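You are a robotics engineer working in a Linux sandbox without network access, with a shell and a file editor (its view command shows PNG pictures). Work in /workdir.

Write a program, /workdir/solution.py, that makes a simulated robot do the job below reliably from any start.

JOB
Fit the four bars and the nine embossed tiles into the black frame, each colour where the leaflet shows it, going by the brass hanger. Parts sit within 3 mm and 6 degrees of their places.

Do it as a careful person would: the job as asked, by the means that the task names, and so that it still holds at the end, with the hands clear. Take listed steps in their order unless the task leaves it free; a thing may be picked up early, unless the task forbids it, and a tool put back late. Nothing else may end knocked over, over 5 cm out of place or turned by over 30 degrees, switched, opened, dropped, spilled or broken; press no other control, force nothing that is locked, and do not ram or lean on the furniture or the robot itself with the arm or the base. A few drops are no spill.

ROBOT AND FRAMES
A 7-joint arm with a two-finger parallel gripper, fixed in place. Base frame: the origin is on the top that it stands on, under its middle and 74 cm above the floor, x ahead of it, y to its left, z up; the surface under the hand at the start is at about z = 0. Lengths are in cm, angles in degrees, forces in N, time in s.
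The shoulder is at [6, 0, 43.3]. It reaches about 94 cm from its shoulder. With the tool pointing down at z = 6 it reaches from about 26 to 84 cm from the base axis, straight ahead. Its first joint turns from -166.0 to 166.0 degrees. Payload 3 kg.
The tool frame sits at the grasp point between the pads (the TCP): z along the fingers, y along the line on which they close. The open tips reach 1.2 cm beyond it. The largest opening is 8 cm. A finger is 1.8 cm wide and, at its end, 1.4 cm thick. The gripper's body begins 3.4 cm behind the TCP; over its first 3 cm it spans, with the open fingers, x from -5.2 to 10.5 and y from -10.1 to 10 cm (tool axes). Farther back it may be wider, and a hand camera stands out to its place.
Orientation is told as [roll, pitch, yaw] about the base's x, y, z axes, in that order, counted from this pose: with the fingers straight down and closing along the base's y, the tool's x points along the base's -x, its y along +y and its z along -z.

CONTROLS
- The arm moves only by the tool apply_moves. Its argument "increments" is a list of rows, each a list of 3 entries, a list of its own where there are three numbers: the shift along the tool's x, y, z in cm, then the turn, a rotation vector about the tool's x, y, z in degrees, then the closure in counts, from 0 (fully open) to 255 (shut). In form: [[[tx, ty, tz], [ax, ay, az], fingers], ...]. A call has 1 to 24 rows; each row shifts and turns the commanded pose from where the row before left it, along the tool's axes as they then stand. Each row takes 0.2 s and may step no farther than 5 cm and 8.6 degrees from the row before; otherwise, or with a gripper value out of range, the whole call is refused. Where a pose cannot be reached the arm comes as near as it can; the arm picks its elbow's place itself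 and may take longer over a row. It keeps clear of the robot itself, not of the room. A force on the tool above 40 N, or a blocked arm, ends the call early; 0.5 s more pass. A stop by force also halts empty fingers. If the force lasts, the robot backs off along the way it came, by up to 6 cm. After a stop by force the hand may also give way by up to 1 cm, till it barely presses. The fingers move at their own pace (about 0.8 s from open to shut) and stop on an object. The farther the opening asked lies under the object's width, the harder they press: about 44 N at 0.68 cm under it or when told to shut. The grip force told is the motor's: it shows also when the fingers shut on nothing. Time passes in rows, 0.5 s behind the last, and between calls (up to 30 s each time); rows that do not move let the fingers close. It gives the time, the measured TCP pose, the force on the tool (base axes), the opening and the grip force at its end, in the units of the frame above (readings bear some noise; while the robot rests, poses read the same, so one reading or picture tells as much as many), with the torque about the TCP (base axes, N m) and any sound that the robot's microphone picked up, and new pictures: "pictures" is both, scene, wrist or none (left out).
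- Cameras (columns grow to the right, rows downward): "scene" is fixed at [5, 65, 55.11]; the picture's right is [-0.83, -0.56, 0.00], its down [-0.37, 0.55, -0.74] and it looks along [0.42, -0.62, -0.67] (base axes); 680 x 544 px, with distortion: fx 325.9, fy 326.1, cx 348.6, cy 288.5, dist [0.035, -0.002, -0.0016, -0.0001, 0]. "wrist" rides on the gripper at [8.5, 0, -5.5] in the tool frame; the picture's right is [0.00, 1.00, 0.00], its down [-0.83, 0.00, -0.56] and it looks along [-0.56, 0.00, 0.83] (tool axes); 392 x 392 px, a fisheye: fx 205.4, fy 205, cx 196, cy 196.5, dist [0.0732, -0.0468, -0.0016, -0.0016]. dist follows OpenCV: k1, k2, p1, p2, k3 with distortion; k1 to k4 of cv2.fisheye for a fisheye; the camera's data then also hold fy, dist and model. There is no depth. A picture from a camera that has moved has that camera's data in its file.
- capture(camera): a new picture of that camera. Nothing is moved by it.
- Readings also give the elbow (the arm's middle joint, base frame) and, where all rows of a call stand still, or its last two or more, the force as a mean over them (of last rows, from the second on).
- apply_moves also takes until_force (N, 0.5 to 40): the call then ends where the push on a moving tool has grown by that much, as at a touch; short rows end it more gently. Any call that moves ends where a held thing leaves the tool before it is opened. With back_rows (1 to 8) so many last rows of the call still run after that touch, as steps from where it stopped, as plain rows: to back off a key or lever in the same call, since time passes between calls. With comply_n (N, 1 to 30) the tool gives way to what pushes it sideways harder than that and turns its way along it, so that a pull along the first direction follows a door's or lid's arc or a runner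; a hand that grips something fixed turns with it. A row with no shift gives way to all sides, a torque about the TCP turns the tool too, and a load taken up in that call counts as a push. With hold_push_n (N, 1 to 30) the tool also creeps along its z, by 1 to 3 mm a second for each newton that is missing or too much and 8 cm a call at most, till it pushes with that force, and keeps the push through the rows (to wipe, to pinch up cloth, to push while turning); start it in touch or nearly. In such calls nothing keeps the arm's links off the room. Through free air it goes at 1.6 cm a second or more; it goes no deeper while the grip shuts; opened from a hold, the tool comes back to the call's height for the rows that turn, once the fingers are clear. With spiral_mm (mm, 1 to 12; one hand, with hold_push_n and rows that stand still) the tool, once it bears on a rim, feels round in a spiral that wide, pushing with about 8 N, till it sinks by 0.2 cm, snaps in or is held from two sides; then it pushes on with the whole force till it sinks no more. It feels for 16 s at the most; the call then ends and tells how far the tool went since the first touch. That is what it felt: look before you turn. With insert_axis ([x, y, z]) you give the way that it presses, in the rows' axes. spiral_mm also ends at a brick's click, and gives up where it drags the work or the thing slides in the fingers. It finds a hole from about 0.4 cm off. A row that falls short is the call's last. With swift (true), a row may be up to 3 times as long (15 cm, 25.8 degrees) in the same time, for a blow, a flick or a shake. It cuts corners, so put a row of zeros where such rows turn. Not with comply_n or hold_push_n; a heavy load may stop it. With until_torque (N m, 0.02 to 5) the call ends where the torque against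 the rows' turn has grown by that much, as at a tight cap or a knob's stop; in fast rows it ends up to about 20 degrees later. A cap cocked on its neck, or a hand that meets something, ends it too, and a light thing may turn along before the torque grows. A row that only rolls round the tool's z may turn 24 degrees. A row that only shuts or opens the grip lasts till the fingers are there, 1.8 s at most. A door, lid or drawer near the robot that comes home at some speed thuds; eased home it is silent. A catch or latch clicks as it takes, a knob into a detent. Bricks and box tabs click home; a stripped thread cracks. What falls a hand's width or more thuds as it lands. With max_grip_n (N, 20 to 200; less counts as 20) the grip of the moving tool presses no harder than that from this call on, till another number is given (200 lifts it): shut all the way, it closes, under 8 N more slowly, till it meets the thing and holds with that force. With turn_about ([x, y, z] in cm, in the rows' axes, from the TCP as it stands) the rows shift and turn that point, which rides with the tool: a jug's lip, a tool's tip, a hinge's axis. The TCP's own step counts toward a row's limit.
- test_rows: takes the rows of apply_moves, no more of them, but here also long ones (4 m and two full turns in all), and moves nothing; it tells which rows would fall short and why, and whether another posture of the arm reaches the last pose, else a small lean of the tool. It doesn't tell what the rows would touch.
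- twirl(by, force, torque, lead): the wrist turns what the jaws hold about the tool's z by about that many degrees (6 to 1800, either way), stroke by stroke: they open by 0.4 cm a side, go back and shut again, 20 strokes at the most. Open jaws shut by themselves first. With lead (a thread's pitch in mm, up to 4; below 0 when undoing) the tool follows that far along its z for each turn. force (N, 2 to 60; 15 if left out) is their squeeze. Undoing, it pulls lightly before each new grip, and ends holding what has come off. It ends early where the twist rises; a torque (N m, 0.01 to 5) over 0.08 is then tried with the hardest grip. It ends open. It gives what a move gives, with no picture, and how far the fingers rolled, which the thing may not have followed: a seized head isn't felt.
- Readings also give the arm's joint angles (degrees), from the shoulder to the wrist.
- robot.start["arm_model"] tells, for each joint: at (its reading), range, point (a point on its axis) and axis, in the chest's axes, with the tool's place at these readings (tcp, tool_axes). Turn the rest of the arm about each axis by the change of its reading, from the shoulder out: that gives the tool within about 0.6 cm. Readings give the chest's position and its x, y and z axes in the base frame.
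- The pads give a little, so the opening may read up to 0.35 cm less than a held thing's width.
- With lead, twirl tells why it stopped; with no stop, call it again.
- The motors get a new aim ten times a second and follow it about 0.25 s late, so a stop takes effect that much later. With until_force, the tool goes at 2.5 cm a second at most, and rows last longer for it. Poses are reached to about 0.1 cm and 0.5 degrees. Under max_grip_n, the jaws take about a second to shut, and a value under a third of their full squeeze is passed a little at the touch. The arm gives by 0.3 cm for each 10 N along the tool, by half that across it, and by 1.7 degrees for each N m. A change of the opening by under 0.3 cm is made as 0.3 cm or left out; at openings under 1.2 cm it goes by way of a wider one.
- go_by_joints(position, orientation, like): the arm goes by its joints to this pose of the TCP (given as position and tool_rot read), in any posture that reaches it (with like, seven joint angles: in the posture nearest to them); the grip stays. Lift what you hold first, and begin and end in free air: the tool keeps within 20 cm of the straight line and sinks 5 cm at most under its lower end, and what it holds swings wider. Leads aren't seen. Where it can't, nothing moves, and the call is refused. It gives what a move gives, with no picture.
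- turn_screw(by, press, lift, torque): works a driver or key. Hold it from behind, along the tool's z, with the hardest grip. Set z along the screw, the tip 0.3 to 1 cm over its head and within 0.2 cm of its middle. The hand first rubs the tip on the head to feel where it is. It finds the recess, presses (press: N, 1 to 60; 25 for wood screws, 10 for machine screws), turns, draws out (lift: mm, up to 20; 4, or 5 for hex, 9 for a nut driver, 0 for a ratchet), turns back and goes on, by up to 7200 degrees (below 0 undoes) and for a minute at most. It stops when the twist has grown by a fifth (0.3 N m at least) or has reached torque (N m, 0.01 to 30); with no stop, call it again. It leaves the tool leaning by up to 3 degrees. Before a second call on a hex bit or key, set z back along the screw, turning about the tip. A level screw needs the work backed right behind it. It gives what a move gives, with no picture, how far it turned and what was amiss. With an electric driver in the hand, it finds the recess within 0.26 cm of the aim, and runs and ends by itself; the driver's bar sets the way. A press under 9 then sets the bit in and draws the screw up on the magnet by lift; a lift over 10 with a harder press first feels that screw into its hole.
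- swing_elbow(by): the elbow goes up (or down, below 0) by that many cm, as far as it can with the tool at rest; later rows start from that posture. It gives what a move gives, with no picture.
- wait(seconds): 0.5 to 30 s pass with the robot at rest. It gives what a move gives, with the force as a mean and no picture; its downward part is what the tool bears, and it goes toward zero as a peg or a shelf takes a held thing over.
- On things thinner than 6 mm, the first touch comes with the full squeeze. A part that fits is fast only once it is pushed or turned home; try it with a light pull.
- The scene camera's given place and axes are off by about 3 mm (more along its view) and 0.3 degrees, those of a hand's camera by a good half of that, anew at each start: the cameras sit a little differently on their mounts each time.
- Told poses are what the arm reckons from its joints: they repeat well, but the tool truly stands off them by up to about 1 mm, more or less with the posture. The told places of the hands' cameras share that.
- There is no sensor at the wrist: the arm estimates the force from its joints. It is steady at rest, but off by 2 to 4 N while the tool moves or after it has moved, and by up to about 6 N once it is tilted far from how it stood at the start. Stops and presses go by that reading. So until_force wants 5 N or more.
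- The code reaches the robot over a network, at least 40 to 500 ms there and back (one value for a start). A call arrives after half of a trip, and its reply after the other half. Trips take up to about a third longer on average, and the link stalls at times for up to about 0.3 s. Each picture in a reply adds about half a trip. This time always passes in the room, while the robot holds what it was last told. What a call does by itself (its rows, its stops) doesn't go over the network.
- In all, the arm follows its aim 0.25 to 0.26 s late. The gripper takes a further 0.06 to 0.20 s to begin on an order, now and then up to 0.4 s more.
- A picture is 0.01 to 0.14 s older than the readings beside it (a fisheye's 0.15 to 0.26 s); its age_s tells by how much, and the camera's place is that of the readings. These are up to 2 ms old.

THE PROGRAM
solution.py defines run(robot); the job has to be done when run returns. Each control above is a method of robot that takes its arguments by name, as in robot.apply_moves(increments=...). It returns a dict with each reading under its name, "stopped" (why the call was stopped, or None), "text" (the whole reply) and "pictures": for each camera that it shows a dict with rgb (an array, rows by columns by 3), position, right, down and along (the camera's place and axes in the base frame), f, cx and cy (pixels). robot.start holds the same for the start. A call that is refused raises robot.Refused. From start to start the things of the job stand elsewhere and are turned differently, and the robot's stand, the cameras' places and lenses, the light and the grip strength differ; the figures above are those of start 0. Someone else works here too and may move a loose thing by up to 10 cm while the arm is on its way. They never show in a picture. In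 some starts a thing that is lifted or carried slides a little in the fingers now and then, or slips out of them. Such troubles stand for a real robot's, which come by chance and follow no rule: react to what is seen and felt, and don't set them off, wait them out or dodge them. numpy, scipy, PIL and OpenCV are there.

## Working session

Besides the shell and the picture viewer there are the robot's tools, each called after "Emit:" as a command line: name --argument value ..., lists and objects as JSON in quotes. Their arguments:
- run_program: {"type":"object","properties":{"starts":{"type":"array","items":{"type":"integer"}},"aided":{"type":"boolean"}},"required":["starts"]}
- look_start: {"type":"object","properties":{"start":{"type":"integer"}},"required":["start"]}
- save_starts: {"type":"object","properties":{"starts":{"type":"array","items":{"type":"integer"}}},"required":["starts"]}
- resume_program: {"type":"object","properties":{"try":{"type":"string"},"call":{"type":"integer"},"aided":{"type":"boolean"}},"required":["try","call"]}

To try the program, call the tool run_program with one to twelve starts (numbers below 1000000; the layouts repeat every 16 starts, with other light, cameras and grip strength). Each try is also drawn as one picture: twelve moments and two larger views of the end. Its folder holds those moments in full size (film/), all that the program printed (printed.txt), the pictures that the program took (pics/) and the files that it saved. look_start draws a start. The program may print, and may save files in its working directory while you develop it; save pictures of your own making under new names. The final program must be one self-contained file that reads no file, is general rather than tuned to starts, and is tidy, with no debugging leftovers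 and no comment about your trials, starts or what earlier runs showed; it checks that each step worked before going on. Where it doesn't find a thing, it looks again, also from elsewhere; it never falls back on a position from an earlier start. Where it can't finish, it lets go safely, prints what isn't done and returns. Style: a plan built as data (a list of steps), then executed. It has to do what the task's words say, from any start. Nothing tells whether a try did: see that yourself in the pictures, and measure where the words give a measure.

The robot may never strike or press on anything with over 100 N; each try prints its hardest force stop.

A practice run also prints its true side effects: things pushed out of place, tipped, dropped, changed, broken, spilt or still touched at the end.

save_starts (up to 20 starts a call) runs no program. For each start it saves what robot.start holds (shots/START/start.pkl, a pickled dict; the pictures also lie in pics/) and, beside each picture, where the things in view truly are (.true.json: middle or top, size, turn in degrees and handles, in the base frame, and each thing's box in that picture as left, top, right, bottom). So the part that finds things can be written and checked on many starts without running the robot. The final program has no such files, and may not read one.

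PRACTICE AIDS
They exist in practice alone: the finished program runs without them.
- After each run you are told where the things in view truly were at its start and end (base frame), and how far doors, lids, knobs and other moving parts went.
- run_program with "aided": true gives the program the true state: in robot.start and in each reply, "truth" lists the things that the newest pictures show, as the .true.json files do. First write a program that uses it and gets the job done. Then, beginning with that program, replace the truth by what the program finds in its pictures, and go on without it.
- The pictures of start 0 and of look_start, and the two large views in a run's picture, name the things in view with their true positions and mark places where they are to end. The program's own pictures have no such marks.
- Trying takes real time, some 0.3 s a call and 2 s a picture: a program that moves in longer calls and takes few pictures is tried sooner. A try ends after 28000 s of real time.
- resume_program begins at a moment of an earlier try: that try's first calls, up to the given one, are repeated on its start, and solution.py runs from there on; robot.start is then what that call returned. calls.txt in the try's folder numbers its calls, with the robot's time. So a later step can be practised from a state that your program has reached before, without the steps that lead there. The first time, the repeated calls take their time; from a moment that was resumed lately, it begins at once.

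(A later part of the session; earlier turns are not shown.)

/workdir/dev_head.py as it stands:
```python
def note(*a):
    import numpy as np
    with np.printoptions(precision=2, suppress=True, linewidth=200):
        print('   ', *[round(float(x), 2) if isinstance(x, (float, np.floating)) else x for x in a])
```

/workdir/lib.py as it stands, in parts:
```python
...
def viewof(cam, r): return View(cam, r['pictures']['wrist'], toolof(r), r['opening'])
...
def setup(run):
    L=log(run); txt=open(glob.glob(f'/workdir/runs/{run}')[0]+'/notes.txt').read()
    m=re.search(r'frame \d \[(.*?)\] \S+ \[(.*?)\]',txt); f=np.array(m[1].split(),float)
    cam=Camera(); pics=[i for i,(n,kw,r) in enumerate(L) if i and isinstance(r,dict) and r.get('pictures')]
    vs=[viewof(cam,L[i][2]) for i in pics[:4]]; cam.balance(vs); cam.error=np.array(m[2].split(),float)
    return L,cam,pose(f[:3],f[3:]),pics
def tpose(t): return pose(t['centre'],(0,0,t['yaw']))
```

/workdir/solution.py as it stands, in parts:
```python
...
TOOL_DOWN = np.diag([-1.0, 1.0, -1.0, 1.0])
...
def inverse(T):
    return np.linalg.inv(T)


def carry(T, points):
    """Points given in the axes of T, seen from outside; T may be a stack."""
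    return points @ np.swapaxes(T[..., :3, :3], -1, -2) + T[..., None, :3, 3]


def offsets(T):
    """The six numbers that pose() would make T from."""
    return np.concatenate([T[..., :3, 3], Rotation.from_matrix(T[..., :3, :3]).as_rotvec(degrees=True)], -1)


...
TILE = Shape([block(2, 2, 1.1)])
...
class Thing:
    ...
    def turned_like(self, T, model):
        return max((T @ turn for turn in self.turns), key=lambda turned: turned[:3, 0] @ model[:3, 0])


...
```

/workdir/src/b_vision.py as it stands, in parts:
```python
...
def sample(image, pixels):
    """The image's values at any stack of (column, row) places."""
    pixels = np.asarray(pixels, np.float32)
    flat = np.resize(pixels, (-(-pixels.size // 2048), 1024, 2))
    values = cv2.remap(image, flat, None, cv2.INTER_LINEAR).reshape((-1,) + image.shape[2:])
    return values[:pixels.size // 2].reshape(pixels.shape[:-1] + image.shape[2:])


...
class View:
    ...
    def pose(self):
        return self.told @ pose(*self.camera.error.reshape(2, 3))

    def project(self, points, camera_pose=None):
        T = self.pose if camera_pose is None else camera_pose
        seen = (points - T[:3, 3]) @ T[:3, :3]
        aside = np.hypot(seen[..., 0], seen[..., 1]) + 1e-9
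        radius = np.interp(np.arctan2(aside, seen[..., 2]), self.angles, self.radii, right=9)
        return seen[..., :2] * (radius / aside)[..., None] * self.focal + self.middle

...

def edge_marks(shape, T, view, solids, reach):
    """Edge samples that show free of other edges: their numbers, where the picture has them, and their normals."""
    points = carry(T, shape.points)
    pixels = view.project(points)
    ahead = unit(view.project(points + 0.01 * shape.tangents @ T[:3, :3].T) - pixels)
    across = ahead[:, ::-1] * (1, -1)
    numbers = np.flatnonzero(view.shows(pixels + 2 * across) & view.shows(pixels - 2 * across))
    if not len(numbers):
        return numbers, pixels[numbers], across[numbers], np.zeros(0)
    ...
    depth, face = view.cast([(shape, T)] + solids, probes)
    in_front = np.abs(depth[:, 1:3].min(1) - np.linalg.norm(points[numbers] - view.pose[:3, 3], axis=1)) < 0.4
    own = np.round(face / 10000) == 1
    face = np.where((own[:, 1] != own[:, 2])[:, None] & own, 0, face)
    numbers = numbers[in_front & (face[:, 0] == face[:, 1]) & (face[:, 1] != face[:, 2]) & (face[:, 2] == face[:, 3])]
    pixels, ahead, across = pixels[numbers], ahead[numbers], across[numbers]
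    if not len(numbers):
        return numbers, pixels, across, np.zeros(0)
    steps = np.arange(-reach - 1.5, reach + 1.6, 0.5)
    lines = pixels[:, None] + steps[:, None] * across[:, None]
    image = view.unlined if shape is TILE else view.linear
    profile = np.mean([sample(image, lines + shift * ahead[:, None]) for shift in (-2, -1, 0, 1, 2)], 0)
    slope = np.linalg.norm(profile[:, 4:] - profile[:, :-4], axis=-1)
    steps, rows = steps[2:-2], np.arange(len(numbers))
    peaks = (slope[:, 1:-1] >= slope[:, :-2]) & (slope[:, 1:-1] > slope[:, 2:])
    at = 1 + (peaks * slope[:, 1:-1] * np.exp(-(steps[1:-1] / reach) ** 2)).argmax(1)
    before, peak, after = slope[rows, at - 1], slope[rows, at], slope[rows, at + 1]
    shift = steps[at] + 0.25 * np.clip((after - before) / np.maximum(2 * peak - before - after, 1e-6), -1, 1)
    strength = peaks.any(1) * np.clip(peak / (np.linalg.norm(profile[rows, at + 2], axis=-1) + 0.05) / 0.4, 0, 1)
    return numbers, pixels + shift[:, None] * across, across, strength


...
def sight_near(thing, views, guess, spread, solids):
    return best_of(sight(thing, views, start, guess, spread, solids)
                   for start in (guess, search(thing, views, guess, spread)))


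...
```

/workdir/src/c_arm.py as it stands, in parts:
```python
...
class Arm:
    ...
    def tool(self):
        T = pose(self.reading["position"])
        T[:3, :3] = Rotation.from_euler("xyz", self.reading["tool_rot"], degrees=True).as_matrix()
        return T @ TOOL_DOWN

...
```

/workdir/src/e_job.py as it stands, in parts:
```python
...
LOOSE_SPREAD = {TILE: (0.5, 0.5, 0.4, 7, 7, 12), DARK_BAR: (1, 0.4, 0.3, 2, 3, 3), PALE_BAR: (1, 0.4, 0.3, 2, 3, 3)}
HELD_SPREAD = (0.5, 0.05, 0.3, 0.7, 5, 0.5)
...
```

View /workdir/m.png

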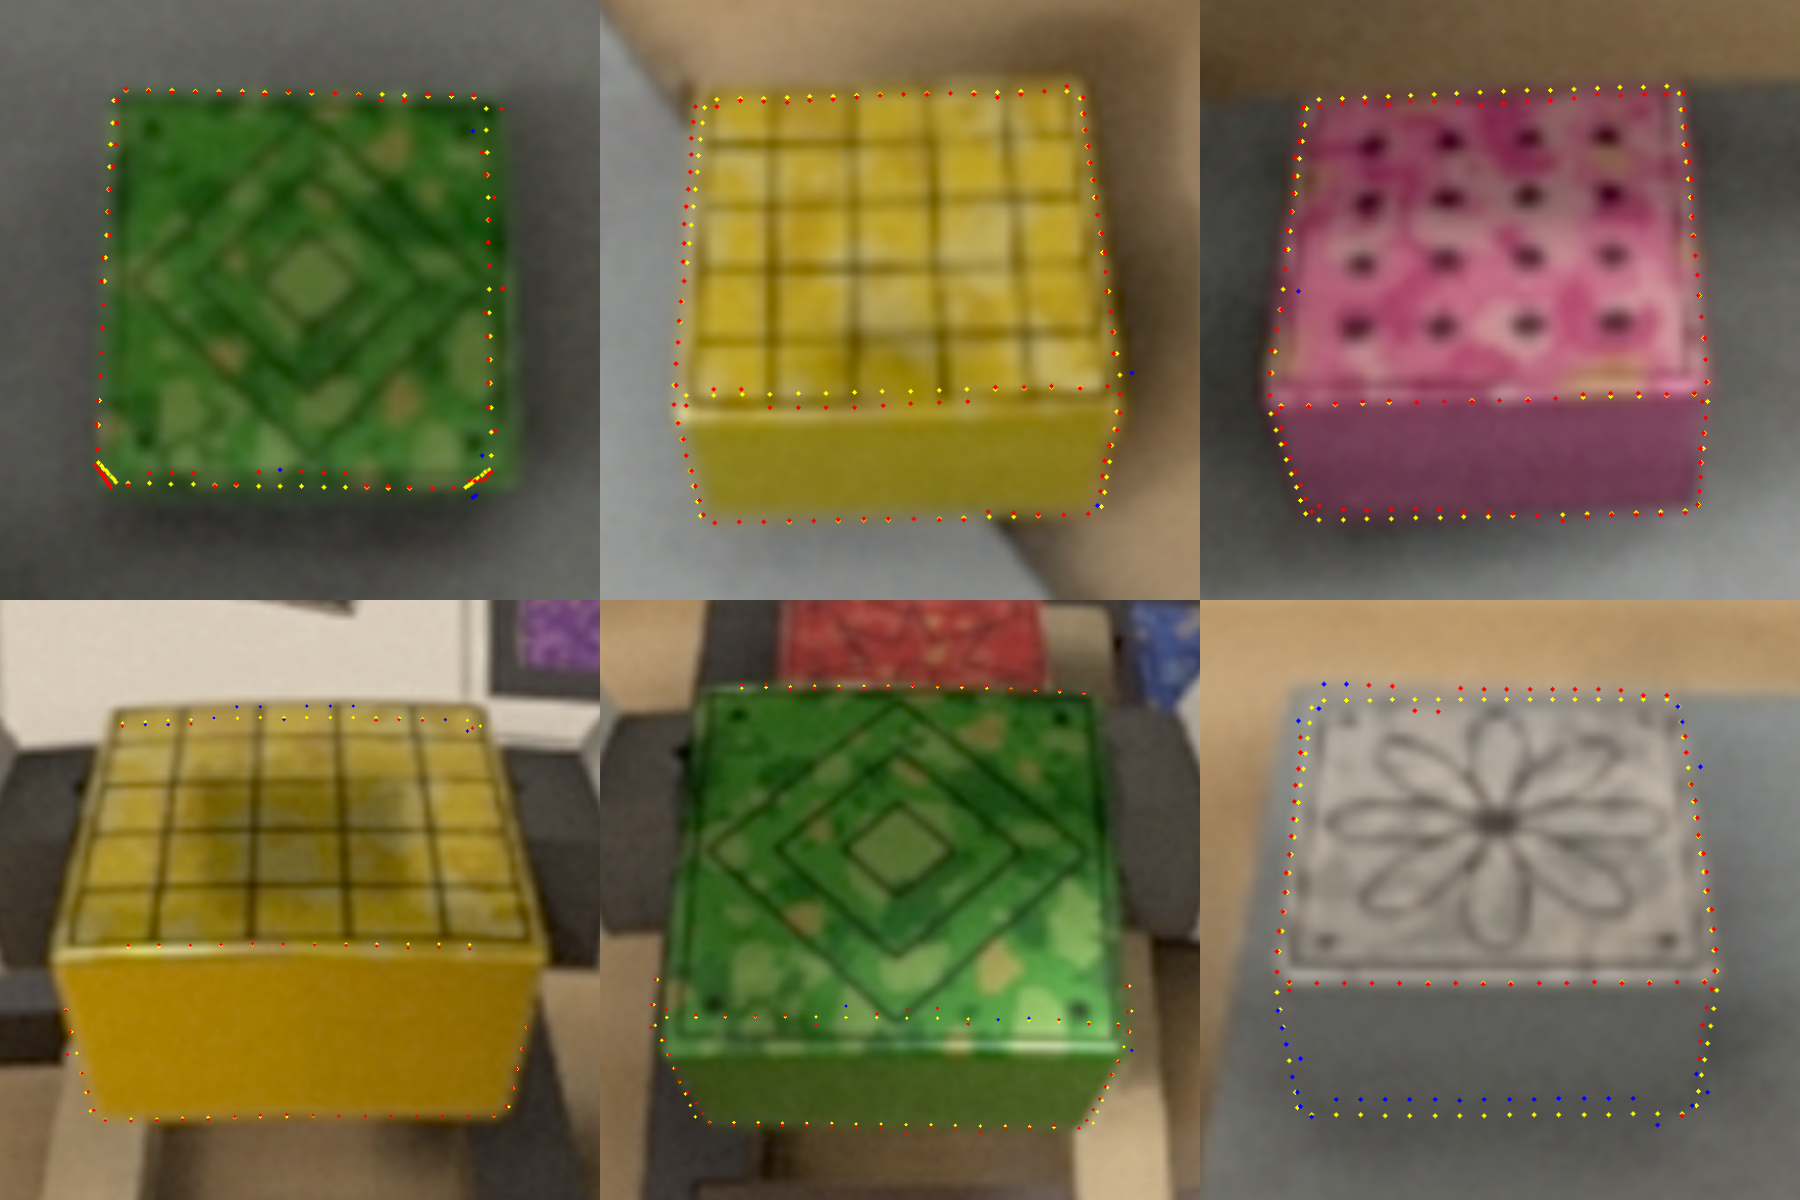

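```bash
cd /workdir; python3 - <<'EOF'
p='src/b_vision.py'; s=open(p).read()
old=s[s.index("    steps = np.arange(-reach - 1.5"):s.index("    before, peak, after")]
new='''    if shape is TILE:
        across *= np.sign(((pixels - view.project(carry(T, np.array([[0, 0, 1.0]])))) * across).sum(1, keepdims=True))
    steps = np.arange(-reach - 1.5, reach + 1.6, 0.5)
    lines = pixels[:, None] + steps[:, None] * across[:, None]
    image = view.unlined if shape is TILE else view.linear
    profile = np.mean([sample(image, lines + shift * ahead[:, None]) for shift in (-2, -1, 0, 1, 2)], 0)
    slope = np.linalg.norm(profile[:, 4:] - profile[:, :-4], axis=-1)
    steps, rows = steps[2:-2], np.arange(len(numbers))
    peaks = (slope[:, 1:-1] >= slope[:, :-2]) & (slope[:, 1:-1] > slope[:, 2:])
    merit = peaks * slope[:, 1:-1] * np.exp(-(steps[1:-1] / reach) ** 2)
    if shape is TILE:
        outside = np.maximum.accumulate((peaks * slope[:, 1:-1])[:, ::-1], axis=1)[:, ::-1]
        merit[:, :-1] *= np.where(outside[:, 1:] > OUTER * slope[:, 1:-2], 0.1, 1)
    at = 1 + merit.argmax(1)
'''
s=s.replace(old,new).replace('def edge_marks','OUTER = 0.4\n\n\ndef edge_marks')
open(p,'w').write(s)
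EOF
cat > t11.py <<'EOF'
from lib import *
import lib
L,cam,F,pics=setup('011_start0')
C=[]
for i,nm,rp in ((101,'red',0),(108,'red',0),(121,'yellow',0),(128,'yellow',-5),(142,'yellow',-5),(156,'yellow',-3),(170,'yellow',-3),(200,'blue',0),(207,'blue',0),(221,'blue',-2),(234,'green',0),(241,'green',-3),(255,'pink',0),(269,'pink',0),(283,'pink',0),(296,'silver',0),(303,'silver',0)):
    r=L[i][2]; v=viewof(cam,r); t=[t for t in r['truth'] if t['name'].startswith(nm)][0]
    th=Thing(nm,TILE); T=th.turned_like(tpose(t),v.tool@TOOL_DOWN)@pose(turn=(0,rp,0))
    if i==121: continue
    C.append((i,v,th,T))
for outer in (9,0.5,0.3):
  for close in (1,3):
    lib.OUTER=outer; E=[]
    for i,v,th,T in C:
        v.unlined=cv2.morphologyEx(v.linear,cv2.MORPH_CLOSE,np.ones((close,close)))
        for d in (-1,1):
            g=T@pose((.1*d,0,.05*d),(0,2*d,0))
            a=sight_near(th,[v],g,HELD_SPREAD if T[2,3]>4 else np.multiply(LOOSE_SPREAD[TILE],.6),[])
            E.append(offsets(inverse(T)@a.pose))
        if outer==.3 and close==3: print(i,th.kind,'H' if T[2,3]>4 else ' ',E[-2],E[-1])
    E=np.array(E); print(outer,close,E.mean(0),E.std(0),abs(E).max(0))
EOF
export OMP_NUM_THREADS=1; python3 t11.py
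```

```text
9 1 [0.07 0.04 0.01 0.24 0.36 0.07] [0.07 0.07 0.09 1.46 1.85 1.17] [0.15 0.26 0.19 5.37 7.79 4.24]
9 3 [ 0.06  0.03  0.02  0.14 -0.06 -0.  ] [0.06 0.06 0.07 1.15 1.03 0.93] [0.15 0.25 0.18 5.63 2.46 4.69]
0.5 1 [ 0.07  0.03  0.01  0.24 -0.08  0.1 ] [0.06 0.07 0.07 1.55 1.07 1.21] [0.14 0.24 0.14 5.72 2.75 4.56]
0.5 3 [ 0.07  0.03  0.02  0.02 -0.12 -0.09] [0.06 0.05 0.07 0.7  0.95 0.44] [0.14 0.12 0.13 2.37 2.57 1.55]
0.3 1 [ 0.07  0.03  0.01  0.14 -0.09 -0.02] [0.06 0.06 0.07 1.12 1.03 0.89] [0.14 0.23 0.16 5.62 2.74 4.49]
101 red   [ 0.04  0.06 -0.03  0.61 -0.65 -0.23] [ 0.03  0.06 -0.03  0.62 -0.64 -0.22]
108 red H [ 0.    0.02  0.09  0.47 -0.56 -0.26] [-0.    0.02  0.09  0.46 -0.54 -0.26]
128 yellow H [ 0.11  0.07  0.04 -0.24 -0.63 -0.05] [ 0.09  0.08  0.06 -0.16 -0.11 -0.09]
142 yellow H [ 0.08  0.04  0.06  0.07 -0.19 -0.11] [ 0.07  0.04  0.07  0.11  0.16 -0.14]
156 yellow H [ 0.09  0.07  0.07  0.26 -0.39 -0.25] [ 0.09  0.07  0.07  0.28 -0.36 -0.25]
170 yellow H [ 0.04  0.03  0.03  0.22 -0.07 -0.16] [ 0.04  0.03  0.03  0.22 -0.02 -0.16]
200 blue   [ 0.06  0.05 -0.05  0.27 -0.6  -0.14] [ 0.06  0.05 -0.05  0.29 -0.54 -0.13]
207 blue H [ 0.11 -0.01  0.05  0.04 -0.93 -0.03] [ 0.11 -0.01  0.05  0.02 -0.92 -0.02]
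221 blue H [ 0.14 -0.04  0.07  0.04 -0.79  0.06] [ 0.14 -0.04  0.07  0.04 -0.79  0.06]
234 green   [-0.04  0.01 -0.07 -1.7   0.66 -1.52] [-0.05  0.04 -0.11 -0.84  2.52 -0.98]
241 green H [ 0.14  0.09 -0.13 -0.24  0.6   0.32] [ 0.14  0.08 -0.11 -0.08  1.03  0.04]
255 pink   [ 0.09 -0.04 -0.03  0.32  1.17  0.21] [ 0.09 -0.04 -0.03  0.33  1.33  0.27]
269 pink   [ 0.1  -0.05 -0.03 -1.19  0.82 -0.23] [ 0.1  -0.05 -0.03 -1.21  0.89 -0.23]
283 pink   [ 0.09 -0.05  0.05 -0.5  -0.57 -0.21] [ 0.09 -0.05  0.05 -0.51 -0.48 -0.19]
296 silver   [ 0.07  0.09  0.13  0.86 -2.08  0.58] [ 0.06  0.09  0.13  0.9  -1.95  0.58]
303 silver H [-0.05  0.06  0.08  0.12  0.21 -0.13] [-0.05  0.05  0.07  0.12  0.16 -0.13]
0.3 3 [ 0.06  0.03  0.02 -0.   -0.13 -0.12] [0.06 0.05 0.07 0.57 0.92 0.37] [0.14 0.09 0.13 1.7  2.52 1.52]
```

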